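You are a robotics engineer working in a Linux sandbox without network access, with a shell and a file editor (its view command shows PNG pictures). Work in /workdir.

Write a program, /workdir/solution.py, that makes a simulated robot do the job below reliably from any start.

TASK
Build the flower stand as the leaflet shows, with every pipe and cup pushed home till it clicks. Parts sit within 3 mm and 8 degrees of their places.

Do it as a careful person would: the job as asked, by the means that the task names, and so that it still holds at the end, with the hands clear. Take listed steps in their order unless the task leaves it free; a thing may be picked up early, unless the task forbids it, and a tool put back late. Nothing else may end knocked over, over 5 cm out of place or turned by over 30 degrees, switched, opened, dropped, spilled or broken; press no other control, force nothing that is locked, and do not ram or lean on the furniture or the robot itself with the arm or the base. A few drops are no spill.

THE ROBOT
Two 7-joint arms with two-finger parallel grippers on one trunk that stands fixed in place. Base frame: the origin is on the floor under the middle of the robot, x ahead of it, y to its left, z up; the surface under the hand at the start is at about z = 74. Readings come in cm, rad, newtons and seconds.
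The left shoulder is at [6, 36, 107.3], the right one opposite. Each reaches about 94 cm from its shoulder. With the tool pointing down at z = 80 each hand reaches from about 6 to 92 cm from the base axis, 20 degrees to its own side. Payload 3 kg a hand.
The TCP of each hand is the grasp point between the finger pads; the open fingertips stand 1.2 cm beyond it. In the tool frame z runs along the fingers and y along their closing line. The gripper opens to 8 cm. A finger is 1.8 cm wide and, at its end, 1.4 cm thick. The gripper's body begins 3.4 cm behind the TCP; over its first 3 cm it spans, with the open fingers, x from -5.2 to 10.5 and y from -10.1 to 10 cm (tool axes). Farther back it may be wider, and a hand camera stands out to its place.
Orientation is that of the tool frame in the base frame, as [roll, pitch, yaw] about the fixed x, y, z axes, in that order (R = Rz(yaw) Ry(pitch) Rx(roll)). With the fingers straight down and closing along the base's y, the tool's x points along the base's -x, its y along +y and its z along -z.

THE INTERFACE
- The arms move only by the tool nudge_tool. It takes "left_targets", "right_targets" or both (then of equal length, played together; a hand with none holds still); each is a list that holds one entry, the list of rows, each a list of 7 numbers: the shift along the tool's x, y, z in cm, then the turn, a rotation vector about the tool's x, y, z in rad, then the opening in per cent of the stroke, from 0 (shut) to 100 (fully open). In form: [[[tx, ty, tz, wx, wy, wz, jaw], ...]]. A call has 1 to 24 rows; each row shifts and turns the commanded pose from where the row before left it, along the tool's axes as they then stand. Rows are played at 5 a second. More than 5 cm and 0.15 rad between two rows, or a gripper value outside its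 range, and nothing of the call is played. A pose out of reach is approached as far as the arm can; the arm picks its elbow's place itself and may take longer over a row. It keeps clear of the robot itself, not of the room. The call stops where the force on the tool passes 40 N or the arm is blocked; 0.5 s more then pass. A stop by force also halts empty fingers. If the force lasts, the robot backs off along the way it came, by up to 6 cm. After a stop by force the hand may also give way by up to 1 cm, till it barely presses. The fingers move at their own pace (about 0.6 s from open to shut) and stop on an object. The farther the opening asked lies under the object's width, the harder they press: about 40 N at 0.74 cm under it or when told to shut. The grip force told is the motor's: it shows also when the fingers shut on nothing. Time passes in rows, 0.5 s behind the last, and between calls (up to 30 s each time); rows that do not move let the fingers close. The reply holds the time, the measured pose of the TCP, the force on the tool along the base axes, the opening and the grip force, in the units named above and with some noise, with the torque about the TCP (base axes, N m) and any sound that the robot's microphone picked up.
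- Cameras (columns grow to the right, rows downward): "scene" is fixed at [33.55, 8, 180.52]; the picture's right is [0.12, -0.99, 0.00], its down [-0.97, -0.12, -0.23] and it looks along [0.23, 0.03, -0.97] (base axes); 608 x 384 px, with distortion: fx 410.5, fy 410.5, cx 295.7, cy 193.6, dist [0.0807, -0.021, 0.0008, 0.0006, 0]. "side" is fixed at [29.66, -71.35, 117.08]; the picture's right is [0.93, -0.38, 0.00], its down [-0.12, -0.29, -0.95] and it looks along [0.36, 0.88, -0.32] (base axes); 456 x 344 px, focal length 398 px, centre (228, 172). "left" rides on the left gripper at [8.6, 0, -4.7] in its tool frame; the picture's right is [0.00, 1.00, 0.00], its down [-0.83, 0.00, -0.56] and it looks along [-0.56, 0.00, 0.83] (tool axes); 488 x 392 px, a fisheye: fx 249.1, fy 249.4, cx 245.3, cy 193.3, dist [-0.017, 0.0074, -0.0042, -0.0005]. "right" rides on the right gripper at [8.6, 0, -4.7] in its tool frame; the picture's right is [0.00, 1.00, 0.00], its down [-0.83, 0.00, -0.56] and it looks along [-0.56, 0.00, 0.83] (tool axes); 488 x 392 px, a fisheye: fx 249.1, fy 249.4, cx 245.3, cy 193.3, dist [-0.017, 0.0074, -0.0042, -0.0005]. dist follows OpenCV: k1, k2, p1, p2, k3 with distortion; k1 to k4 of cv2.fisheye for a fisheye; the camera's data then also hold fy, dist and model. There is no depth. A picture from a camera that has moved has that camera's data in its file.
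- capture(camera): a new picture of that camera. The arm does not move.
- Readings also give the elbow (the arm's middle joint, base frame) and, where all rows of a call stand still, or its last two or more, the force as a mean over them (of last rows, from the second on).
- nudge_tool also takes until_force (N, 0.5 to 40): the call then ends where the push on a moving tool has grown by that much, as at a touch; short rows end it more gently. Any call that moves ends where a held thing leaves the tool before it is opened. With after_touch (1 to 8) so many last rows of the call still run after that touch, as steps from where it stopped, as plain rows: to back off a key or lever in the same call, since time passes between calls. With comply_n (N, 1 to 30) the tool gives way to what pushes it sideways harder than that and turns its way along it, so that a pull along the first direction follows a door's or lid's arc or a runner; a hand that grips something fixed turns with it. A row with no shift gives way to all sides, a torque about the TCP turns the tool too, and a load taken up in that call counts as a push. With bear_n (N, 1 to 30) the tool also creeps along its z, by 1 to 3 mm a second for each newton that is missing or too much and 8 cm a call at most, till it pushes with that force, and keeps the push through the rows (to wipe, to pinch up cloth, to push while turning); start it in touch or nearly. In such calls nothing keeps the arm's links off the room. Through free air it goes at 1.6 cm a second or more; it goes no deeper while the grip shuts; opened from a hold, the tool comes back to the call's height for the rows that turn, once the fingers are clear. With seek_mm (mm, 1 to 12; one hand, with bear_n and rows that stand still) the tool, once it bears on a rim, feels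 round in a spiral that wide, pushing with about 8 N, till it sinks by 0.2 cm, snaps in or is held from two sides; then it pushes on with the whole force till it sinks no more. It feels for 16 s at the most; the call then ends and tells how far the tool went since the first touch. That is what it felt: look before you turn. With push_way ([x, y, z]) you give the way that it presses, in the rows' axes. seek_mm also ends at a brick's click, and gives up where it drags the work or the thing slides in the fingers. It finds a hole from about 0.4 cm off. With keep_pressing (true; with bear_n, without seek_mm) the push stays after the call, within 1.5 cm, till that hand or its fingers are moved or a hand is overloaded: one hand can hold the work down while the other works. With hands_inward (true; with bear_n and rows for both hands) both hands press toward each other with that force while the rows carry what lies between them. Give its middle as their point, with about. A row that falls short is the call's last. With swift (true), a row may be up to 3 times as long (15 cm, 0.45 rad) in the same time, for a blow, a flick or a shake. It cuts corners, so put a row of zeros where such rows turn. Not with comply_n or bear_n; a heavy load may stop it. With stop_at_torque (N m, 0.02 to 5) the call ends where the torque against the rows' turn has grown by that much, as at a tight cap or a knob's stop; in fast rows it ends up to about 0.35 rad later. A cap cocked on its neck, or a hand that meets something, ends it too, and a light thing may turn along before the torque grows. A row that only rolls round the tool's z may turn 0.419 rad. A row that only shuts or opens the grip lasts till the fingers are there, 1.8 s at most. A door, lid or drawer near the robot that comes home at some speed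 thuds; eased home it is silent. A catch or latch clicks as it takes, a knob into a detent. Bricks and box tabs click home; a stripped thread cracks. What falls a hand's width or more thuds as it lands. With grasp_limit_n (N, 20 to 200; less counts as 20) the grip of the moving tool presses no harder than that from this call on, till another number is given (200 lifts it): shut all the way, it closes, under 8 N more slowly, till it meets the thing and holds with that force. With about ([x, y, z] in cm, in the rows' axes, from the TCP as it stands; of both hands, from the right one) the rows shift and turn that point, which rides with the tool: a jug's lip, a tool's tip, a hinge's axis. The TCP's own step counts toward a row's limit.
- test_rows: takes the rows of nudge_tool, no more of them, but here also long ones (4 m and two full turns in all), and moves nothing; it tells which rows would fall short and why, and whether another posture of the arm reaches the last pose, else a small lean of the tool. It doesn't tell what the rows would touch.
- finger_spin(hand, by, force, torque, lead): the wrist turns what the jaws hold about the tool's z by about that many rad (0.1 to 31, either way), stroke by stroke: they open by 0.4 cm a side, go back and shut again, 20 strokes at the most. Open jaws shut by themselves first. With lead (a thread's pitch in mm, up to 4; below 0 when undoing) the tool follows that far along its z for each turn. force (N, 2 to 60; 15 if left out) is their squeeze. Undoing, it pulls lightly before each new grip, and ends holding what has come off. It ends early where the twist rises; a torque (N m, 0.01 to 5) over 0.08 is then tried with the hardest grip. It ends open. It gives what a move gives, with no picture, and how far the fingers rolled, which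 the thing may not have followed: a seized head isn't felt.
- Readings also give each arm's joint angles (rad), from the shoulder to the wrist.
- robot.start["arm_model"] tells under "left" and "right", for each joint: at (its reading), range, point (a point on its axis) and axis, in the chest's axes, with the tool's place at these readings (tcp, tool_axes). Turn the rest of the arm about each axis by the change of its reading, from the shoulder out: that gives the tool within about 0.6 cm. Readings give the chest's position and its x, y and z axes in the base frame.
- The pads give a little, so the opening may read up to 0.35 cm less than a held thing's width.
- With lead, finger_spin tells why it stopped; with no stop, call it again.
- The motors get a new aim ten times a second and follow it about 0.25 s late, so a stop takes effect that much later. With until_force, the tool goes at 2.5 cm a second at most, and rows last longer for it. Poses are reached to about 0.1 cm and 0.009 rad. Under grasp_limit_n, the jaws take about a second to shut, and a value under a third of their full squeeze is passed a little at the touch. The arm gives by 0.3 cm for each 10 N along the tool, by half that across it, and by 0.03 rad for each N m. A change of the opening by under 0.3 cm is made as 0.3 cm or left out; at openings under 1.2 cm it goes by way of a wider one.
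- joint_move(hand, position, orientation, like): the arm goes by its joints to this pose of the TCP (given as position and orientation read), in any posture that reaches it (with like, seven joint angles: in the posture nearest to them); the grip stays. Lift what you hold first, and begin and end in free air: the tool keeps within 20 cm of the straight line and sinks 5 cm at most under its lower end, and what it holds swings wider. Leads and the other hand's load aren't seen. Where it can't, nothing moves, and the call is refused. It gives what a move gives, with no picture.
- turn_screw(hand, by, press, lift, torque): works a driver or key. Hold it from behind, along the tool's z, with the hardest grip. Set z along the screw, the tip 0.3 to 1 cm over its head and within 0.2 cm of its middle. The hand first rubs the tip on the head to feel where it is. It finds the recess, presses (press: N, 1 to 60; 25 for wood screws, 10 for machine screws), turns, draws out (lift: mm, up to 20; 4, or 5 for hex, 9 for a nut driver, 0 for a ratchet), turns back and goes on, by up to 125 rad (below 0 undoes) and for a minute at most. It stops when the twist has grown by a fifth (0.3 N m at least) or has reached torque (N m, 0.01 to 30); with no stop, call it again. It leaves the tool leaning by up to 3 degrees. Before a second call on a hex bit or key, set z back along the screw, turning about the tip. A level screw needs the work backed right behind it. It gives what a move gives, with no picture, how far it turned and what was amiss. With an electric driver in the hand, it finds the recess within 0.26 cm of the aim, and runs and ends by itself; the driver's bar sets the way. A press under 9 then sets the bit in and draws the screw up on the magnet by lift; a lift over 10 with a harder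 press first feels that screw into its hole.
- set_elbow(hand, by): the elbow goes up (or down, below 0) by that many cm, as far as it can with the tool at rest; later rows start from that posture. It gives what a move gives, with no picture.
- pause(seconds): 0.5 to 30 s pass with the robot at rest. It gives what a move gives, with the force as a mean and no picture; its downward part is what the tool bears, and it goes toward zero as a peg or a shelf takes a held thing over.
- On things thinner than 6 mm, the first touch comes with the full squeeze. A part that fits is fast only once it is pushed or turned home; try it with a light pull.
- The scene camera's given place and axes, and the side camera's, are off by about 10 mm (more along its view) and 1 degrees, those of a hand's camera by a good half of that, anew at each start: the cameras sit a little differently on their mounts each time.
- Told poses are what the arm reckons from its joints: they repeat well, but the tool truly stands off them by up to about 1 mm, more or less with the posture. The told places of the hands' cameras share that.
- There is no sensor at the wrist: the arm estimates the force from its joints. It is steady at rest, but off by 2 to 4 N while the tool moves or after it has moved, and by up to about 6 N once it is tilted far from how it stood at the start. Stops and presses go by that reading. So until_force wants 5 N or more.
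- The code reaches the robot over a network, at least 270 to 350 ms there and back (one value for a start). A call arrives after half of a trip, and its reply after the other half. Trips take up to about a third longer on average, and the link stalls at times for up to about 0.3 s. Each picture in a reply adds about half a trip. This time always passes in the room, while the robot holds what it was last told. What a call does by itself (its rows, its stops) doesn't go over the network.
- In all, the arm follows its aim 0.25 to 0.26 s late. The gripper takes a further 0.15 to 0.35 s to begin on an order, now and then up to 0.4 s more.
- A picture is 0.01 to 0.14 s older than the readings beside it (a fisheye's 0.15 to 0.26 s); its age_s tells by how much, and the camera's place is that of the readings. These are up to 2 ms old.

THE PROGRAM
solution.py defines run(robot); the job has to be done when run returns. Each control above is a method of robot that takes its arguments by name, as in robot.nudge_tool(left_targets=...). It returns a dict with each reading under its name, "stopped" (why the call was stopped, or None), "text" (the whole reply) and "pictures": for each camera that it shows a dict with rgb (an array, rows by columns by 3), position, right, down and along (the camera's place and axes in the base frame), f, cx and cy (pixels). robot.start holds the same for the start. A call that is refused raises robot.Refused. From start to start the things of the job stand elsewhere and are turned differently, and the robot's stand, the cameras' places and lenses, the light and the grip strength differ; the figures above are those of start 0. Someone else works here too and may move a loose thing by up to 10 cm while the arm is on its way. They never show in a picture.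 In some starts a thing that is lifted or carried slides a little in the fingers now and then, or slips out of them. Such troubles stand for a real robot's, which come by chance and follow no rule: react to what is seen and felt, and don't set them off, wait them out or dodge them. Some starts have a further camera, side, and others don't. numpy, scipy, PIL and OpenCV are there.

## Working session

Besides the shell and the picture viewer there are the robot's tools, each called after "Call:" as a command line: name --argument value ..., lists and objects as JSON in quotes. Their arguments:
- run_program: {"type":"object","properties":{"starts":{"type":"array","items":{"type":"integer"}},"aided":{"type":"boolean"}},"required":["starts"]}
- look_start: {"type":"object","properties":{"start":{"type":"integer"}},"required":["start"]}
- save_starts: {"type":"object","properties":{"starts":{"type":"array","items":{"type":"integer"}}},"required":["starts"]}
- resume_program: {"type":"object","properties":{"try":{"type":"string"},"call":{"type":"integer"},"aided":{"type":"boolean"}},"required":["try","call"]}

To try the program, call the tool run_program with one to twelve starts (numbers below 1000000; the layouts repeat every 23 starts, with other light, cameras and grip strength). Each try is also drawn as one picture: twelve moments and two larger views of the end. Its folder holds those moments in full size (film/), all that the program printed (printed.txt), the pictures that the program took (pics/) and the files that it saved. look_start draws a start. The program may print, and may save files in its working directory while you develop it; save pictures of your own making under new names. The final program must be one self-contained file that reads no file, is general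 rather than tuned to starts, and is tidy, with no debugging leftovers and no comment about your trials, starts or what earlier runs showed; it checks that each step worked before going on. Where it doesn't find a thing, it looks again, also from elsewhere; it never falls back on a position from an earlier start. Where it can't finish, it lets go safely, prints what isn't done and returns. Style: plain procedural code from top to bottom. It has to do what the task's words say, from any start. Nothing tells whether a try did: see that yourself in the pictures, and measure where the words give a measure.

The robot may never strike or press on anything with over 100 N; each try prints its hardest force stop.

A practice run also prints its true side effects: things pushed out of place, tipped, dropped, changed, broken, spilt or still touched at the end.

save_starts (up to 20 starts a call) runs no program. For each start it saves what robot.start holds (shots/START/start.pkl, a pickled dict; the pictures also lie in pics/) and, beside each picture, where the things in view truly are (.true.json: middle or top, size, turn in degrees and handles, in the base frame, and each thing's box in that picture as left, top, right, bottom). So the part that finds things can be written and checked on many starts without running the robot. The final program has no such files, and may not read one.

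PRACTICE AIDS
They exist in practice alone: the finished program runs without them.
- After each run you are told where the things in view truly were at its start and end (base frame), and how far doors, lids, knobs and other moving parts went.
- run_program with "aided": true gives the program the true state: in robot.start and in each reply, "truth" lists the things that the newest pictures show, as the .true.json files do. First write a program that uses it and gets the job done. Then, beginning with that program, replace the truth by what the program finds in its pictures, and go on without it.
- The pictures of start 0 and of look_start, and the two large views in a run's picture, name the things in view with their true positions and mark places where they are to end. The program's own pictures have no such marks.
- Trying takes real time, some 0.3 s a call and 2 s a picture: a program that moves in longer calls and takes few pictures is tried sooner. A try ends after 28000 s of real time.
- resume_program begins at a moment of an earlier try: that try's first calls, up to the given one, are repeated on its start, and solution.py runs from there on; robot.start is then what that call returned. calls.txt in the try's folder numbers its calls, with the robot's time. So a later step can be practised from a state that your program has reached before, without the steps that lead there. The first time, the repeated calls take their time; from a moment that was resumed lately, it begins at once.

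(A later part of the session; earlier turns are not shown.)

Call:
run_program --starts '[0,1,2,3,4,5,6,7,8,9,10,11]' --aided true

```text
start 0: the program ran to its end; ended at 21 s after 15 calls; force stops 2, the hardest at 40 N; side effects: stand wide is still touched; picture: runs/009_start0/film.png
truly, at the start (base frame, cm): five-way pipe hub middle [65.7, 13.4, 77.7], turned -105.0 degrees; iron ring weight middle [79.3, 11.6, 75.9], turned -102.0 degrees; stand leg middle [54.0, 36.6, 76.6], turned 0.0 degrees; stand leg middle [60.2, 36.6, 76.6], turned 0.0 degrees; stand leg middle [66.4, 36.6, 76.6], turned 0.0 degrees; stand leg middle [72.6, 36.6, 76.6], turned 0.0 degrees; grey upright pipe middle [67.7, 4.2, 76.1], turned 49.0 degrees; pipe fork middle [81.8, -17.9, 78.9], turned -168.0 degrees; long thick riser middle [57.4, 5.4, 76.1], turned -22.0 degrees; short thin riser middle [50.1, -4.0, 75.9], turned -127.0 degrees; wide flower cup middle [55.0, 18.6, 77.5], turned 46.0 degrees; narrow flower cup middle [67.6, -4.0, 76.4], turned 174.0 degrees; notched wooden rest middle [63.3, 33.2, 75.6], turned -90.0 degrees; drilled wooden block middle [66.0, -17.0, 75.7], turned -90.0 degrees; pipe work board middle [66.0, 10.0, 74.4], turned -90.0 degrees
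truly, at the end (base frame, cm): five-way pipe hub middle [65.7, 13.4, 77.7], turned -105.0 degrees; iron ring weight middle [79.3, 11.6, 75.9], turned -102.0 degrees; stand leg middle [54.0, 36.6, 76.6], turned 0.0 degrees; stand leg middle [60.2, 36.6, 76.6], turned 0.0 degrees; stand leg middle [66.4, 36.6, 76.6], turned 0.0 degrees; stand leg middle [72.6, 36.6, 76.6], turned 0.0 degrees; grey upright pipe middle [67.7, 4.2, 76.1], turned 49.0 degrees; pipe fork middle [83.5, -13.2, 76.2], turned 118.0 degrees; long thick riser middle [57.4, 5.4, 76.1], turned -22.0 degrees; short thin riser middle [50.1, -4.0, 75.9], turned -127.0 degrees; wide flower cup middle [54.9, 18.6, 77.5], turned 46.0 degrees; narrow flower cup middle [67.6, -4.0, 76.4], turned 174.0 degrees; notched wooden rest middle [63.3, 33.2, 75.6], turned -90.0 degrees; pipe work board middle [66.0, 10.0, 74.4], turned -90.0 degrees; drilled wooden block middle [66.3, -18.6, 75.7], turned -91.0 degrees; red lead middle [76.7, -44.5, 74.3]
jm left 2.5 [-0.093, 0.068, -0.019, 2.178, 0.0, 0.897, -0.11] []
None
jm right 2.0 [0.527, 0.742, -0.262, 1.745, 0.487, 0.887, -0.298] ['stops so far: 1, the hardest at 40 N', 'stopped (right hand): the force on the tool passed its limit at 40 N (the readings are from after the stop); the commanded pose is now the measured one']
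stopped (right hand): the force on the tool passed its limit at 40 N (the readings are from after the stop); the commanded pose is now the measured one
jm right 2.1 [0.387, 0.873, -0.363, 1.532, 0.384, 0.808, -0.124] ['stops so far: 1, the hardest at 40 N']
None
jm right 1.6 [0.602, 1.063, -0.304, 1.145, 0.314, 0.979, 0.272] ['stops so far: 1, the hardest at 40 N']
None
jm right 3.4 [0.141, 0.068, -0.03, 2.18, 0.005, 0.892, 0.105] ['stops so far: 1, the hardest at 40 N']
None
jm left 1.9 [0.358, 0.415, -0.072, 2.272, 0.094, 0.466, 0.211] ['stops so far: 2, the hardest at 40 N', 'stopped (left hand): the force on the tool passed its limit at 40 N (the readings are from after the stop); the commanded pose is now the measured one']
stopped (left hand): the force on the tool passed its limit at 40 N (the readings are from after the stop); the commanded pose is now the measured one

start 1: the program ran to its end; ended at 11 s after 9 calls; force stops 0; side effects: none; picture: runs/009_start1/film.png
truly, at the start (base frame, cm): five-way pipe hub middle [52.7, -6.6, 77.7], turned -175.0 degrees; iron ring weight middle [72.2, 13.7, 75.9], turned -110.0 degrees; stand leg middle [54.0, 31.6, 76.6], turned 0.0 degrees; stand leg middle [60.2, 31.6, 76.6], turned 0.0 degrees; stand leg middle [66.4, 31.6, 76.6], turned 0.0 degrees; stand leg middle [72.6, 31.6, 76.6], turned 0.0 degrees; grey upright pipe middle [59.6, -9.0, 76.1], turned -179.0 degrees; pipe fork middle [80.2, -22.8, 78.9], turned -5.0 degrees; long thick riser middle [48.6, 5.4, 75.9], turned -118.0 degrees; short thin riser middle [66.0, -38.0, 75.0], turned -144.0 degrees; wide flower cup middle [51.5, 14.1, 77.5], turned 71.0 degrees; narrow flower cup middle [52.3, -40.1, 75.5], turned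 158.0 degrees; notched wooden rest middle [63.3, 28.2, 75.6], turned -90.0 degrees; drilled wooden block middle [66.0, -22.0, 75.7], turned -90.0 degrees; pipe work board middle [66.0, 5.0, 74.4], turned -90.0 degrees
truly, at the end (base frame, cm): five-way pipe hub middle [52.7, -6.6, 77.7], turned -175.0 degrees; iron ring weight middle [72.2, 13.7, 75.9], turned -110.0 degrees; stand leg middle [54.0, 31.6, 76.6], turned 0.0 degrees; stand leg middle [60.2, 31.6, 76.6], turned 0.0 degrees; stand leg middle [66.4, 31.6, 76.6], turned 0.0 degrees; stand leg middle [72.6, 31.6, 76.6], turned 0.0 degrees; grey upright pipe middle [59.6, -9.0, 76.1], turned -179.0 degrees; pipe fork middle [80.2, -22.8, 78.9], turned -5.0 degrees; long thick riser middle [48.6, 5.4, 75.9], turned -118.0 degrees; short thin riser middle [66.0, -38.0, 75.0], turned -144.0 degrees; wide flower cup middle [51.5, 14.1, 77.5], turned 71.0 degrees; narrow flower cup middle [52.3, -40.1, 75.5], turned 158.0 degrees; notched wooden rest middle [63.3, 28.2, 75.6], turned -90.0 degrees; pipe work board middle [66.0, 5.0, 74.4], turned -90.0 degrees; drilled wooden block middle [66.0, -22.0, 75.7], turned -90.0 degrees; flower stand leaflet middle [97.0, 8.5, 87.3], turned -89.0 degrees

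start 2: the program ran to its end; ended at 11 s after 9 calls; force stops 0; side effects: none; picture: runs/009_start2/film.png
truly, at the start (base frame, cm): five-way pipe hub middle [62.0, 4.6, 77.7], turned 8.0 degrees; iron ring weight middle [92.6, 36.7, 75.9], turned 1.0 degrees; stand leg middle [64.0, 31.6, 76.6], turned 0.0 degrees; stand leg middle [70.2, 31.6, 76.6], turned 0.0 degrees; stand leg middle [76.4, 31.6, 76.6], turned 0.0 degrees; stand leg middle [82.6, 31.6, 76.6], turned 0.0 degrees; grey upright pipe middle [65.6, 16.5, 76.1], turned 26.0 degrees; pipe fork middle [83.7, 2.4, 76.3], turned -94.0 degrees; long thick riser middle [63.5, -7.8, 76.1], turned 7.0 degrees; short thin riser middle [60.3, -27.0, 75.9], turned -155.0 degrees; wide flower cup middle [76.0, -17.0, 77.5], turned -90.0 degrees; narrow flower cup middle [74.3, -8.7, 76.4], turned 66.0 degrees; drilled wooden block middle [76.0, -22.0, 75.7], turned -90.0 degrees; notched wooden rest middle [73.3, 28.2, 75.6], turned -90.0 degrees; pipe work board middle [76.0, 5.0, 74.4], turned -90.0 degrees
truly, at the end (base frame, cm): five-way pipe hub middle [62.0, 4.6, 77.7], turned 8.0 degrees; iron ring weight middle [92.6, 36.7, 75.9], turned 1.0 degrees; stand leg middle [64.0, 31.6, 76.6], turned 0.0 degrees; stand leg middle [70.2, 31.6, 76.6], turned 0.0 degrees; stand leg middle [76.4, 31.6, 76.6], turned 0.0 degrees; stand leg middle [82.6, 31.6, 76.6], turned 0.0 degrees; grey upright pipe middle [65.6, 16.5, 76.1], turned 26.0 degrees; pipe fork middle [83.7, 2.4, 76.3], turned -94.0 degrees; long thick riser middle [63.5, -7.8, 76.1], turned 7.0 degrees; short thin riser middle [60.3, -27.0, 75.9], turned -155.0 degrees; wide flower cup middle [76.0, -17.0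, 77.5], turned -90.0 degrees; narrow flower cup middle [74.3, -8.7, 76.4], turned 66.0 degrees; notched wooden rest middle [73.3, 28.2, 75.6], turned -90.0 degrees; pipe work board middle [76.0, 5.0, 74.4], turned -90.0 degrees; drilled wooden block middle [76.0, -22.0, 75.7], turned -90.0 degrees; flower stand leaflet middle [107.9, 5.5, 87.3], turned -83.0 degrees

start 3: the program ran to its end; ended at 10 s after 9 calls; force stops 0; side effects: none; picture: runs/009_start3/film.png
truly, at the start (base frame, cm): five-way pipe hub middle [61.7, 4.0, 77.7], turned 102.0 degrees; iron ring weight middle [77.8, 18.2, 75.9], turned -89.0 degrees; stand leg middle [59.0, 36.6, 76.6], turned 0.0 degrees; stand leg middle [65.2, 36.6, 76.6], turned 0.0 degrees; stand leg middle [71.4, 36.6, 76.6], turned 0.0 degrees; stand leg middle [77.6, 36.6, 76.6], turned 0.0 degrees; grey upright pipe middle [52.4, -25.5, 75.7], turned 131.0 degrees; pipe fork middle [90.4, -22.4, 75.6], turned -117.0 degrees; long thick riser middle [61.0, -36.8, 75.2], turned -156.0 degrees; short thin riser middle [74.8, -30.3, 75.0], turned -80.0 degrees; wide flower cup middle [54.3, -15.4, 77.5], turned 125.0 degrees; narrow flower cup middle [72.9, 0.9, 76.4], turned 50.0 degrees; drilled wooden block middle [71.0, -17.0, 75.7], turned -90.0 degrees; notched wooden rest middle [68.3, 33.2, 75.6], turned -90.0 degrees; pipe work board middle [71.0, 10.0, 74.4], turned -90.0 degrees
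truly, at the end (base frame, cm): five-way pipe hub middle [61.7, 4.0, 77.7], turned 102.0 degrees; iron ring weight middle [77.8, 18.2, 75.9], turned -89.0 degrees; stand leg middle [59.0, 36.6, 76.6], turned 0.0 degrees; stand leg middle [65.2, 36.6, 76.6], turned 0.0 degrees; stand leg middle [71.4, 36.6, 76.6], turned 0.0 degrees; stand leg middle [77.6, 36.6, 76.6], turned 0.0 degrees; grey upright pipe middle [52.4, -25.5, 75.7], turned 131.0 degrees; pipe fork middle [90.4, -22.4, 75.6], turned -117.0 degrees; long thick riser middle [61.0, -36.8, 75.2], turned -156.0 degrees; short thin riser middle [74.8, -30.3, 75.0], turned -80.0 degrees; wide flower cup middle [54.3, -15.4, 77.5], turned 125.0 degrees; narrow flower cup middle [72.9, 0.9, 76.4], turned 50.0 degrees; notched wooden rest middle [68.3, 33.2, 75.6], turned -90.0 degrees; pipe work board middle [71.0, 10.0, 74.4], turned -90.0 degrees; drilled wooden block middle [71.0, -17.0, 75.7], turned -90.0 degrees; flower stand leaflet middle [102.1, 14.4, 87.3], turned -90.0 degrees

start 4: the program ran to its end; ended at 8 s after 9 calls; force stops 0; side effects: none; picture: runs/009_start4/film.png
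truly, at the start (base frame, cm): five-way pipe hub middle [44.8, 3.5, 77.7], turned 3.0 degrees; iron ring weight middle [72.1, 12.0, 75.9], turned -108.0 degrees; stand leg middle [49.0, 31.6, 76.6], turned 0.0 degrees; stand leg middle [55.2, 31.6, 76.6], turned 0.0 degrees; stand leg middle [61.4, 31.6, 76.6], turned 0.0 degrees; stand leg middle [67.6, 31.6, 76.6], turned 0.0 degrees; grey upright pipe middle [58.2, -40.0, 75.2], turned 85.0 degrees; pipe fork middle [68.1, -6.0, 76.3], turned -21.0 degrees; long thick riser middle [47.8, -34.4, 75.8], turned -12.0 degrees; short thin riser middle [64.2, -37.2, 75.0], turned -110.0 degrees; wide flower cup middle [54.5, 4.9, 77.5], turned -123.0 degrees; narrow flower cup middle [64.8, 2.2, 76.4], turned -85.0 degrees; drilled wooden block middle [61.0, -22.0, 75.7], turned -90.0 degrees; red lead middle [71.7, -49.5, 74.3]; notched wooden rest middle [58.3, 28.2, 75.6], turned -90.0 degrees; pipe work board middle [61.0, 5.0, 74.4], turned -90.0 degrees
truly, at the end (base frame, cm): five-way pipe hub middle [44.8, 3.5, 77.7], turned 3.0 degrees; iron ring weight middle [72.1, 12.0, 75.9], turned -108.0 degrees; stand leg middle [49.0, 31.6, 76.6], turned 0.0 degrees; stand leg middle [55.2, 31.6, 76.6], turned 0.0 degrees; stand leg middle [61.4, 31.6, 76.6], turned 0.0 degrees; stand leg middle [67.6, 31.6, 76.6], turned 0.0 degrees; grey upright pipe middle [58.2, -40.0, 75.2], turned 85.0 degrees; pipe fork middle [68.1, -6.0, 76.3], turned -21.0 degrees; long thick riser middle [47.8, -34.4, 75.8], turned -12.0 degrees; short thin riser middle [64.2, -37.2, 75.0], turned -110.0 degrees; wide flower cup middle [54.5, 4.9, 77.5], turned -123.0 degrees; narrow flower cup middle [64.8, 2.2, 76.4], turned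 -85.0 degrees; notched wooden rest middle [58.3, 28.2, 75.6], turned -90.0 degrees; pipe work board middle [61.0, 5.0, 74.4], turned -90.0 degrees; drilled wooden block middle [61.0, -22.0, 75.7], turned -90.0 degrees; flower stand leaflet middle [93.5, 0.7, 87.3], turned -95.0 degrees

start 5: the program ran to its end; ended at 12 s after 9 calls; force stops 0; side effects: none; picture: runs/009_start5/film.png
truly, at the start (base frame, cm): five-way pipe hub middle [58.1, 8.5, 77.7], turned -94.0 degrees; iron ring weight middle [84.9, 21.8, 75.0], turned -150.0 degrees; stand leg middle [49.0, 21.6, 76.6], turned 0.0 degrees; stand leg middle [55.2, 21.6, 76.6], turned 0.0 degrees; stand leg middle [61.4, 21.6, 76.6], turned 0.0 degrees; stand leg middle [67.6, 21.6, 76.6], turned 0.0 degrees; grey upright pipe middle [53.8, -0.5, 76.1], turned -177.0 degrees; pipe fork middle [65.2, -16.0, 76.3], turned 1.0 degrees; long thick riser middle [51.0, -17.0, 76.1], turned 10.0 degrees; short thin riser middle [60.3, -11.1, 75.9], turned -103.0 degrees; wide flower cup middle [49.6, -49.2, 76.6], turned -48.0 degrees; narrow flower cup middle [42.6, -38.8, 75.8], turned -95.0 degrees; pipe work board middle [61.0, -5.0, 74.4], turned -90.0 degrees; drilled wooden block middle [61.0, -32.0, 75.7], turned -90.0 degrees; notched wooden rest middle [58.3, 18.2, 75.6], turned -90.0 degrees
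truly, at the end (base frame, cm): five-way pipe hub middle [58.1, 8.5, 77.7], turned -94.0 degrees; iron ring weight middle [84.9, 21.8, 75.0], turned -150.0 degrees; stand leg middle [49.0, 21.6, 76.6], turned 0.0 degrees; stand leg middle [55.2, 21.6, 76.6], turned 0.0 degrees; stand leg middle [61.4, 21.6, 76.6], turned 0.0 degrees; stand leg middle [67.6, 21.6, 76.6], turned 0.0 degrees; grey upright pipe middle [53.8, -0.5, 76.1], turned -177.0 degrees; pipe fork middle [65.2, -16.0, 76.3], turned 1.0 degrees; long thick riser middle [51.0, -17.0, 76.1], turned 10.0 degrees; short thin riser middle [60.3, -11.1, 75.9], turned -103.0 degrees; wide flower cup middle [49.6, -49.2, 76.6], turned -48.0 degrees; narrow flower cup middle [42.6, -38.8, 75.8], turned -95.0 degrees; notched wooden rest middle [58.3, 18.2, 75.6], turned -90.0 degrees; pipe work board middle [61.0, -5.0, 74.4], turned -90.0 degrees; drilled wooden block middle [61.0, -32.0, 75.7], turned -90.0 degrees; flower stand leaflet middle [92.2, -5.8, 87.3], turned -87.0 degrees

start 6: the program ran to its end; ended at 10 s after 9 calls; force stops 0; side effects: none; picture: runs/009_start6/film.png
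truly, at the start (base frame, cm): five-way pipe hub middle [54.6, 15.2, 77.7], turned -79.0 degrees; iron ring weight middle [79.5, 25.0, 75.9], turned 90.0 degrees; stand leg middle [54.0, 26.6, 76.6], turned 0.0 degrees; stand leg middle [60.2, 26.6, 76.6], turned 0.0 degrees; stand leg middle [66.4, 26.6, 76.6], turned 0.0 degrees; stand leg middle [72.6, 26.6, 76.6], turned 0.0 degrees; grey upright pipe middle [48.1, -3.7, 75.8], turned -124.0 degrees; pipe fork middle [83.1, -30.9, 76.3], turned -93.0 degrees; long thick riser middle [51.5, -23.6, 76.1], turned -17.0 degrees; short thin riser middle [63.0, -39.7, 75.0], turned -103.0 degrees; wide flower cup middle [67.3, 2.7, 77.5], turned 117.0 degrees; narrow flower cup middle [67.7, -15.2, 76.4], turned -126.0 degrees; notched wooden rest middle [63.3, 23.2, 75.6], turned -90.0 degrees; drilled wooden block middle [66.0, -27.0, 75.7], turned -90.0 degrees; pipe work board middle [66.0, 0.0, 74.4], turned -90.0 degrees
truly, at the end (base frame, cm): five-way pipe hub middle [54.6, 15.2, 77.7], turned -79.0 degrees; iron ring weight middle [79.5, 25.0, 75.9], turned 90.0 degrees; stand leg middle [54.0, 26.6, 76.6], turned 0.0 degrees; stand leg middle [60.2, 26.6, 76.6], turned 0.0 degrees; stand leg middle [66.4, 26.6, 76.6], turned 0.0 degrees; stand leg middle [72.6, 26.6, 76.6], turned 0.0 degrees; grey upright pipe middle [48.1, -3.7, 75.8], turned -124.0 degrees; pipe fork middle [83.1, -30.9, 76.3], turned -93.0 degrees; long thick riser middle [51.5, -23.6, 76.1], turned -17.0 degrees; short thin riser middle [63.0, -39.7, 75.0], turned -103.0 degrees; wide flower cup middle [67.3, 2.7, 77.5], turned 117.0 degrees; narrow flower cup middle [67.7, -15.2, 76.4], turned -126.0 degrees; notched wooden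 rest middle [63.3, 23.2, 75.6], turned -90.0 degrees; pipe work board middle [66.0, 0.0, 74.4], turned -90.0 degrees; drilled wooden block middle [66.0, -27.0, 75.7], turned -90.0 degrees; flower stand leaflet middle [95.1, 6.5, 87.3], turned -91.0 degrees

start 7: the program ran to its end; ended at 11 s after 9 calls; force stops 0; side effects: none; picture: runs/009_start7/film.png
truly, at the start (base frame, cm): five-way pipe hub middle [55.3, -8.0, 77.7], turned -90.0 degrees; iron ring weight middle [71.9, 8.6, 75.9], turned 83.0 degrees; stand leg middle [49.0, 26.6, 76.6], turned 0.0 degrees; stand leg middle [55.2, 26.6, 76.6], turned 0.0 degrees; stand leg middle [61.4, 26.6, 76.6], turned 0.0 degrees; stand leg middle [67.6, 26.6, 76.6], turned 0.0 degrees; grey upright pipe middle [62.5, -7.2, 76.1], turned -13.0 degrees; pipe fork middle [79.4, -29.7, 75.8], turned -84.0 degrees; long thick riser middle [47.4, -38.4, 75.8], turned -15.0 degrees; short thin riser middle [47.5, -3.0, 75.9], turned -124.0 degrees; wide flower cup middle [61.9, -43.4, 76.6], turned 102.0 degrees; narrow flower cup middle [45.6, -15.5, 76.4], turned -17.0 degrees; notched wooden rest middle [58.3, 23.2, 75.6], turned -90.0 degrees; drilled wooden block middle [61.0, -27.0, 75.7], turned -90.0 degrees; pipe work board middle [61.0, 0.0, 74.4], turned -90.0 degrees; flower stand leaflet middle [92.4, 6.5, 87.3], turned -82.0 degrees
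truly, at the end (base frame, cm): five-way pipe hub middle [55.3, -8.0, 77.7], turned -90.0 degrees; iron ring weight middle [71.9, 8.6, 75.9], turned 83.0 degrees; stand leg middle [49.0, 26.6, 76.6], turned 0.0 degrees; stand leg middle [55.2, 26.6, 76.6], turned 0.0 degrees; stand leg middle [61.4, 26.6, 76.6], turned 0.0 degrees; stand leg middle [67.6, 26.6, 76.6], turned 0.0 degrees; grey upright pipe middle [62.5, -7.2, 76.1], turned -13.0 degrees; pipe fork middle [79.4, -29.7, 75.8], turned -84.0 degrees; long thick riser middle [47.4, -38.4, 75.8], turned -15.0 degrees; short thin riser middle [47.5, -3.0, 75.9], turned -124.0 degrees; wide flower cup middle [61.9, -43.4, 76.6], turned 102.0 degrees; narrow flower cup middle [45.6, -15.5, 76.4], turned -17.0 degrees; notched wooden rest middle [58.3, 23.2, 75.6], turned -90.0 degrees; pipe work board middle [61.0, 0.0, 74.4], turned -90.0 degrees; drilled wooden block middle [61.0, -27.0, 75.7], turned -90.0 degrees; flower stand leaflet middle [92.4, 6.5, 87.3], turned -82.0 degrees

start 8: the program ran to its end; ended at 9 s after 9 calls; force stops 0; side effects: none; picture: runs/009_start8/film.png
truly, at the start (base frame, cm): five-way pipe hub middle [62.2, 7.8, 77.7], turned 15.0 degrees; iron ring weight middle [76.3, 16.9, 75.9], turned -149.0 degrees; stand leg middle [54.0, 31.6, 76.6], turned 0.0 degrees; stand leg middle [60.2, 31.6, 76.6], turned 0.0 degrees; stand leg middle [66.4, 31.6, 76.6], turned 0.0 degrees; stand leg middle [72.6, 31.6, 76.6], turned 0.0 degrees; grey upright pipe middle [70.9, -37.9, 75.2], turned -94.0 degrees; pipe fork middle [76.8, 0.1, 76.3], turned -43.0 degrees; long thick riser middle [53.8, -35.5, 75.7], turned 9.0 degrees; short thin riser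 middle [55.8, -8.0, 75.9], turned 135.0 degrees; wide flower cup middle [52.0, 6.9, 77.5], turned 84.0 degrees; narrow flower cup middle [59.8, -37.7, 75.5], turned 93.0 degrees; drilled wooden block middle [66.0, -22.0, 75.7], turned -90.0 degrees; notched wooden rest middle [63.3, 28.2, 75.6], turned -90.0 degrees; pipe work board middle [66.0, 5.0, 74.4], turned -90.0 degrees
truly, at the end (base frame, cm): five-way pipe hub middle [62.2, 7.8, 77.7], turned 15.0 degrees; iron ring weight middle [76.3, 16.9, 75.9], turned -149.0 degrees; stand leg middle [54.0, 31.6, 76.6], turned 0.0 degrees; stand leg middle [60.2, 31.6, 76.6], turned 0.0 degrees; stand leg middle [66.4, 31.6, 76.6], turned 0.0 degrees; stand leg middle [72.6, 31.6, 76.6], turned 0.0 degrees; grey upright pipe middle [70.9, -37.9, 75.2], turned -94.0 degrees; pipe fork middle [76.8, 0.1, 76.3], turned -43.0 degrees; long thick riser middle [53.8, -35.5, 75.7], turned 9.0 degrees; short thin riser middle [55.8, -8.0, 75.9], turned 135.0 degrees; wide flower cup middle [52.0, 6.9, 77.5], turned 84.0 degrees; narrow flower cup middle [59.8, -37.7, 75.5], turned 93.0 degrees; notched wooden rest middle [63.3, 28.2, 75.6], turned -90.0 degrees; pipe work board middle [66.0, 5.0, 74.4], turned -90.0 degrees; drilled wooden block middle [66.0, -22.0, 75.7], turned -90.0 degrees; flower stand leaflet middle [98.5, 11.2, 87.3], turned -95.0 degrees

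start 9: the program ran to its end; ended at 9 s after 9 calls; force stops 0; side effects: none; picture: runs/009_start9/film.png
truly, at the start (base frame, cm): five-way pipe hub middle [43.8, -6.1, 77.7], turned -71.0 degrees; iron ring weight middle [60.3, 15.5, 75.9], turned -40.0 degrees; stand leg middle [44.0, 31.6, 76.6], turned 0.0 degrees; stand leg middle [50.2, 31.6, 76.6], turned 0.0 degrees; stand leg middle [56.4, 31.6, 76.6], turned 0.0 degrees; stand leg middle [62.6, 31.6, 76.6], turned 0.0 degrees; grey upright pipe middle [40.9, -36.1, 75.6], turned 21.0 degrees; pipe fork middle [66.0, -20.9, 78.9], turned -90.0 degrees; long thick riser middle [61.3, -35.6, 75.2], turned -95.0 degrees; short thin riser middle [51.2, -10.5, 75.9], turned 68.0 degrees; wide flower cup middle [60.6, -37.8, 76.6], turned -150.0 degrees; narrow flower cup middle [57.2, -9.7, 76.4], turned 81.0 degrees; drilled wooden block middle [56.0, -22.0, 75.7], turned -90.0 degrees; red lead middle [66.7, -49.5, 74.3]; notched wooden rest middle [53.3, 28.2, 75.6], turned -90.0 degrees; flower stand leaflet middle [87.7, 8.2, 87.3], turned -80.0 degrees
truly, at the end (base frame, cm): five-way pipe hub middle [43.8, -6.1, 77.7], turned -71.0 degrees; iron ring weight middle [60.3, 15.5, 75.9], turned -40.0 degrees; stand leg middle [44.0, 31.6, 76.6], turned 0.0 degrees; stand leg middle [50.2, 31.6, 76.6], turned 0.0 degrees; stand leg middle [56.4, 31.6, 76.6], turned 0.0 degrees; stand leg middle [62.6, 31.6, 76.6], turned 0.0 degrees; grey upright pipe middle [40.9, -36.1, 75.6], turned 21.0 degrees; pipe fork middle [66.0, -20.9, 78.9], turned -90.0 degrees; long thick riser middle [61.3, -35.6, 75.2], turned -95.0 degrees; short thin riser middle [51.2, -10.5, 75.9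], turned 68.0 degrees; wide flower cup middle [60.6, -37.8, 76.6], turned -150.0 degrees; narrow flower cup middle [57.2, -9.7, 76.4], turned 81.0 degrees; notched wooden rest middle [53.3, 28.2, 75.6], turned -90.0 degrees; pipe work board middle [56.0, 5.0, 74.4], turned -90.0 degrees; drilled wooden block middle [56.0, -22.0, 75.7], turned -90.0 degrees; flower stand leaflet middle [87.7, 8.2, 87.3], turned -80.0 degrees

start 10: the program ran to its end; ended at 10 s after 9 calls; force stops 0; side effects: none; picture: runs/009_start10/film.png
truly, at the start (base frame, cm): five-way pipe hub middle [46.6, 23.7, 77.7], turned 92.0 degrees; iron ring weight middle [74.1, 9.7, 75.9], turned 157.0 degrees; stand leg middle [49.0, 36.6, 76.6], turned 0.0 degrees; stand leg middle [55.2, 36.6, 76.6], turned 0.0 degrees; stand leg middle [61.4, 36.6, 76.6], turned 0.0 degrees; stand leg middle [67.6, 36.6, 76.6], turned 0.0 degrees; grey upright pipe middle [61.3, 16.8, 76.1], turned -33.0 degrees; pipe fork middle [79.1, -17.6, 75.9], turned -99.0 degrees; long thick riser middle [52.6, -2.5, 76.1], turned -78.0 degrees; short thin riser middle [41.3, -22.6, 75.5], turned 129.0 degrees; wide flower cup middle [61.5, -2.6, 77.5], turned 8.0 degrees; narrow flower cup middle [66.9, -32.1, 75.5], turned 146.0 degrees; drilled wooden block middle [61.0, -17.0, 75.7], turned -90.0 degrees; pipe work board middle [61.0, 10.0, 74.4], turned -90.0 degrees; notched wooden rest middle [58.3, 33.2, 75.6], turned -90.0 degrees; flower stand leaflet middle [92.7, 11.0, 87.3], turned -93.0 degrees
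truly, at the end (base frame, cm): five-way pipe hub middle [46.6, 23.7, 77.7], turned 92.0 degrees; iron ring weight middle [74.1, 9.7, 75.9], turned 157.0 degrees; stand leg middle [49.0, 36.6, 76.6], turned 0.0 degrees; stand leg middle [55.2, 36.6, 76.6], turned 0.0 degrees; stand leg middle [61.4, 36.6, 76.6], turned 0.0 degrees; stand leg middle [67.6, 36.6, 76.6], turned 0.0 degrees; grey upright pipe middle [61.3, 16.8, 76.1], turned -33.0 degrees; pipe fork middle [79.1, -17.6, 75.9], turned -99.0 degrees; long thick riser middle [52.6, -2.5, 76.1], turned -78.0 degrees; short thin riser middle [41.3, -22.6, 75.5], turned 129.0 degrees; wide flower cup middle [61.5, -2.6, 77.5], turned 8.0 degrees; narrow flower cup middle [66.9, -32.1, 75.5], turned 146.0 degrees; notched wooden rest middle [58.3, 33.2, 75.6], turned -90.0 degrees; pipe work board middle [61.0, 10.0, 74.4], turned -90.0 degrees; drilled wooden block middle [61.0, -17.0, 75.7], turned -90.0 degrees; flower stand leaflet middle [92.7, 11.0, 87.3], turned -93.0 degrees

start 11: the program ran to its end; ended at 11 s after 9 calls; force stops 0; side effects: none; picture: runs/009_start11/film.png
truly, at the start (base frame, cm): five-way pipe hub middle [78.9, 10.0, 77.7], turned 94.0 degrees; iron ring weight middle [94.4, 30.4, 75.7], turned -176.0 degrees; stand leg middle [64.0, 31.6, 76.6], turned 0.0 degrees; stand leg middle [70.2, 31.6, 76.6], turned 0.0 degrees; stand leg middle [76.4, 31.6, 76.6], turned 0.0 degrees; stand leg middle [82.6, 31.6, 76.6], turned 0.0 degrees; grey upright pipe middle [76.8, -1.7, 76.1], turned 79.0 degrees; pipe fork middle [84.9, -5.4, 76.3], turned 5.0 degrees; long thick riser middle [74.5, 2.9, 76.1], turned 103.0 degrees; short thin riser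 middle [62.7, 0.8, 75.9], turned -75.0 degrees; wide flower cup middle [69.5, -39.9, 76.6], turned -74.0 degrees; narrow flower cup middle [80.3, -35.9, 75.5], turned -111.0 degrees; drilled wooden block middle [76.0, -22.0, 75.7], turned -90.0 degrees; pipe work board middle [76.0, 5.0, 74.4], turned -90.0 degrees; notched wooden rest middle [73.3, 28.2, 75.6], turned -90.0 degrees
truly, at the end (base frame, cm): five-way pipe hub middle [78.9, 10.0, 77.7], turned 94.0 degrees; iron ring weight middle [94.4, 30.4, 75.7], turned -176.0 degrees; stand leg middle [64.0, 31.6, 76.6], turned 0.0 degrees; stand leg middle [70.2, 31.6, 76.6], turned 0.0 degrees; stand leg middle [76.4, 31.6, 76.6], turned 0.0 degrees; stand leg middle [82.6, 31.6, 76.6], turned 0.0 degrees; grey upright pipe middle [76.8, -1.7, 76.1], turned 79.0 degrees; pipe fork middle [84.9, -5.4, 76.3], turned 5.0 degrees; long thick riser middle [74.5, 2.9, 76.1], turned 103.0 degrees; short thin riser middle [62.7, 0.8, 75.9], turned -75.0 degrees; wide flower cup middle [69.5, -39.9, 76.6], turned -74.0 degrees; narrow flower cup middle [80.3, -35.9, 75.5], turned -111.0 degrees; notched wooden rest middle [73.3, 28.2, 75.6], turned -90.0 degrees; pipe work board middle [76.0, 5.0, 74.4], turned -90.0 degrees; drilled wooden block middle [76.0, -22.0, 75.7], turned -90.0 degrees; flower stand leaflet middle [105.4, 2.7, 87.3], turned -93.0 degrees
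```

```bash
cd /workdir; for d in $(ls -d runs/* | tail -12); do echo $d $(stat -c '%y' $d/solution.py $d/printed.txt | cut -c12-19); done; sed -n '19,24p' tmp/load.txt
```

```text
runs/009_start0 08:40:24 08:41:11
runs/009_start1 08:41:04 08:41:05
runs/009_start10 08:41:08 08:41:08
runs/009_start11 08:41:48 08:41:49
runs/009_start2 08:41:04 08:41:05
runs/009_start3 08:41:46 08:41:47
runs/009_start4 08:41:49 08:41:50
runs/009_start5 08:41:48 08:41:49
runs/009_start6 08:41:07 08:41:08
runs/009_start7 08:40:23 08:40:23
runs/009_start8 08:40:23 08:40:24
runs/009_start9 08:40:22 08:40:23
 08:40:49 up 54 min,  0 users,  load average: 0.31, 0.10, 0.07
 08:40:59 up 54 min,  0 users,  load average: 0.34, 0.12, 0.08
```

```bash
cd /workdir; ls; ls dev runs
```

```text
dev
pics
runs
shots
solution.py
start0
tmp
dev:
base0.py
exp2_common.py
exp_common.py
mont.py
p1_geom.py
p2_shapes.py
p3_arm.py
t_ba.py
t_c.py
t_fing.py
t_fit.py
t_geo.py
t_ik.py

runs:
003_start0
004_start0
005_start0
006_start0
006_start23
008_start0
008_start23
008_start46
008_start69
009_start0
009_start1
009_start10
009_start11
009_start2
009_start3
009_start4
009_start5
009_start6
009_start7
009_start8
009_start9
```

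```bash
cd /workdir/dev; cat p1_geom.py p2_shapes.py p3_arm.py
```

```text
import math

import cv2
import numpy as np
from scipy.spatial.transform import Rotation

X, Y, Z = np.eye(3)


def unit(v):
    return v / np.maximum(np.linalg.norm(v, axis=-1, keepdims=True), 1e-12)


def frame(R=np.eye(3), p=(0, 0, 0)):
    T = np.eye(4)
    T[:3, :3], T[:3, 3] = R, p
    return T


def turn(axis, degrees):
    return Rotation.from_rotvec(np.asarray(axis, float) * math.radians(degrees)).as_matrix()


def rotvec(R):
    return Rotation.from_matrix(R).as_rotvec()


def twist(v):
    return frame(Rotation.from_rotvec(v[3:]).as_matrix(), v[:3])


def inverse(T):
    return frame(T[:3, :3].T, -T[:3, :3].T @ T[:3, 3])


def carry(T, points):
    return np.asarray(points, float) @ T[:3, :3].T + T[:3, 3]


def shifted(T, by):
    return frame(T[:3, :3], T[:3, 3] + by)


def align(a, b):
    """The smallest rotation that takes direction a to direction b."""
    axis = np.cross(a, b)
    return Rotation.from_rotvec(unit(axis) * math.atan2(np.linalg.norm(axis), np.dot(a, b))).as_matrix()


def angle(a, b):
    return math.degrees(math.atan2(np.linalg.norm(np.cross(a, b)), np.dot(a, b)))


# ---------------------------------------------------------------- the parts, as turned pieces (cm)

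def piece(profile, origin=(0, 0, 0), axis=Z):
    """A solid of revolution. The profile lists (height, radius) along the outside, and on into a bore."""
    profile = np.array(profile, float)
    return dict(T=frame(align(Z, np.array(axis, float)) if axis[2] > -1 else turn(X, 180), origin), profile=profile)


def socket(start, end, outer, bore):
    return [(start, outer), (end, outer), (end, bore), (end - DEPTH, bore), (end - DEPTH, 0)]


def pipe(length, r):
    return [piece([(0, 0), (0, r), (length - 2.7, r)] + socket(length - 2.2, length, r + 0.35, r + 0.02))]


def cup(r, rim):
    return [piece([(0, 0), (0, r), (1.8, r), (1.8, r + 0.3), (3.7, rim), (5.2, rim), (5.2, rim - 0.25), (3.8, rim - 0.25), (3.0, 0)])]


def ball(r, origin):
    a = np.linspace(0, math.pi, 9)
    return piece(np.column_stack([-r * np.cos(a), r * np.sin(a)]), origin)


DEPTH = 1.8
SHAPES = {
    "hub": [ball(1.7, (0, 0, 0)), piece([(1.2, 0)] + socket(1.2, 3.9, 1.35, 1.02))]
    + [piece([(1.2, 0)] + socket(1.2, 3.6, 1.35, 1.02), axis=a) for a in (X, Y, -X, -Y)],
    "leg": [piece([(0, 0), (0, 1.0), (9.0, 1.0), (9.0, 1.4), (9.3, 1.7), (11.5, 1.7), (11.8, 1.4), (11.8, 0)])],
    "upright": pipe(9.3, 1.0),
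    "ring": [piece([(0, 1.5), (0, 2.9), (2.0, 2.9), (2.0, 1.5), (0, 1.5)])],
    "fork": [piece([(0, 0), (0, 1.0), (2.0, 1.0), (2.0, 1.3), (4.0, 1.3), (4.0, 0)]),
             piece([(-5.5, 0), (-5.5, 1.0), (5.5, 1.0), (5.5, 0)], (0, 0, 4.2), X),
             ball(1.0, (5.5, 0, 4.2)), ball(1.0, (-5.5, 0, 4.2)),
             piece([(4.2, 0), (4.2, 1.0), (5.5, 1.0)] + socket(5.8, 8.0, 1.35, 1.02), (5.5, 0, 0)),
             piece([(4.2, 0), (4.2, 1.0), (5.5, 1.0)] + socket(5.8, 8.0, 1.15, 0.82), (-5.5, 0, 0))],
    "long riser": pipe(9.8, 1.0),
    "short riser": pipe(6.6, 0.8),
    "wide cup": cup(1.0, 2.6),
    "narrow cup": cup(0.8, 2.0),
}


# ---------------------------------------------------------------- arm kinematics

ARMS = {}


def read_arms(start):
    chest = frame(np.array(start["chest axes"]).T, start["chest position"])
    for hand, model in start["arm_model"].items():
        axes = unit(np.array(model["axis"]) @ chest[:3, :3].T)
        tool = Rotation.from_matrix(chest[:3, :3] @ np.array(model["tool_axes"]).T).as_matrix()
        ARMS[hand] = dict(at=np.array(model["at"]), range=np.array(model["range"]), axes=axes,
                          cross=np.array([np.cross(np.eye(3), a) for a in axes]),
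                          points=carry(chest, model["point"]), tool=frame(tool, carry(chest, model["tcp"])))


def forward(hand, q):
    """For rows of joint angles: the tool's poses, a point on each joint's axis, and the axes."""
    arm = ARMS[hand]
    R, t = np.tile(np.eye(3), (len(q), 1, 1)), np.zeros((len(q), 3))
    points, axes = [], []
    for i, K in enumerate(arm["cross"]):
        points.append(R @ arm["points"][i] + t)
        axes.append(R @ arm["axes"][i])
        d = (q[:, i] - arm["at"][i])[:, None, None]
        R = R @ (np.eye(3) + np.sin(d) * K + (1 - np.cos(d)) * (K @ K))
        t = points[-1] - R @ arm["points"][i]
    T = np.tile(np.eye(4), (len(q), 1, 1))
    T[:, :3, :3], T[:, :3, 3] = R, t
    return T @ arm["tool"], np.stack(points, 1), np.stack(axes, 1)


def joint_room(hand, q):
    low, high = ARMS[hand]["range"].T
    return np.minimum(q - low, high - q).min(-1)


def solve_joints(hand, goals, seed=None):
    """Joint angles for many tool poses, and which of the poses they reach. With a seed the posture stays near it."""
    arm = ARMS[hand]
    low, high = arm["range"].T
    if seed is None:
        q = np.tile([0, 0.6, 0, 1.5, 0, 0.9, 0], (len(goals), 1)).astype(float)
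        out = goals[:, :3, 3] - 15 * goals[:, :3, 2] - arm["points"][0]
        q[:, 0] = np.arctan2(out[:, 1], out[:, 0]) * arm["axes"][0, 2]
        T, _, axes = forward(hand, q)
        rest = Rotation.from_matrix(T[:, :3, :3].transpose(0, 2, 1) @ goals[:, :3, :3]).as_quat()
        q[:, 6] = 2 * np.arctan2(rest[:, 2], rest[:, 3]) * np.sign((axes[:, 6] * T[:, :3, 2]).sum(1))
    else:
        q = np.array(np.broadcast_to(seed, (len(goals), 7)), float)
    rounds = 30 if seed is None else 12
    for n in range(rounds + 1):
        if seed is None and n < 15:
            middle = (low[6] + high[6]) / 2
            q[:, 6] = (q[:, 6] - middle + math.pi) % (2 * math.pi) - math.pi + middle
        T, points, axes = forward(hand, q)
        miss = np.hstack([goals[:, :3, 3] - T[:, :3, 3],
                          20 * Rotation.from_matrix(goals[:, :3, :3] @ T[:, :3, :3].transpose(0, 2, 1), ).as_rotvec()])
        if n == rounds:
            return q, (np.linalg.norm(miss, axis=1) < 0.1) & (joint_room(hand, q) > 0.03)
        J = np.concatenate([np.cross(axes, T[:, None, :3, 3] - points), 20 * axes], 2).transpose(0, 2, 1)
        wish = np.maximum(low + 0.45 - q, 0) - np.maximum(q - high + 0.45, 0)
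        if seed is None:
            wish -= q * [0, 0, 0.25, 0, 0.1, 0, 0]
        wish *= 0.6 * (n < rounds - 4)
        miss -= (J @ wish[:, :, None])[:, :, 0]
        step = wish + (J.transpose(0, 2, 1) @ np.linalg.solve(J @ J.transpose(0, 2, 1) + 0.5 * np.eye(6), miss[:, :, None]))[:, :, 0]
        q += step / np.maximum(1, np.abs(step).max(1, keepdims=True) / 0.4)
        q[:, :6] = np.clip(q[:, :6], low[:6], high[:6])
        q[:, 3] = np.maximum(q[:, 3], 0.52)
```

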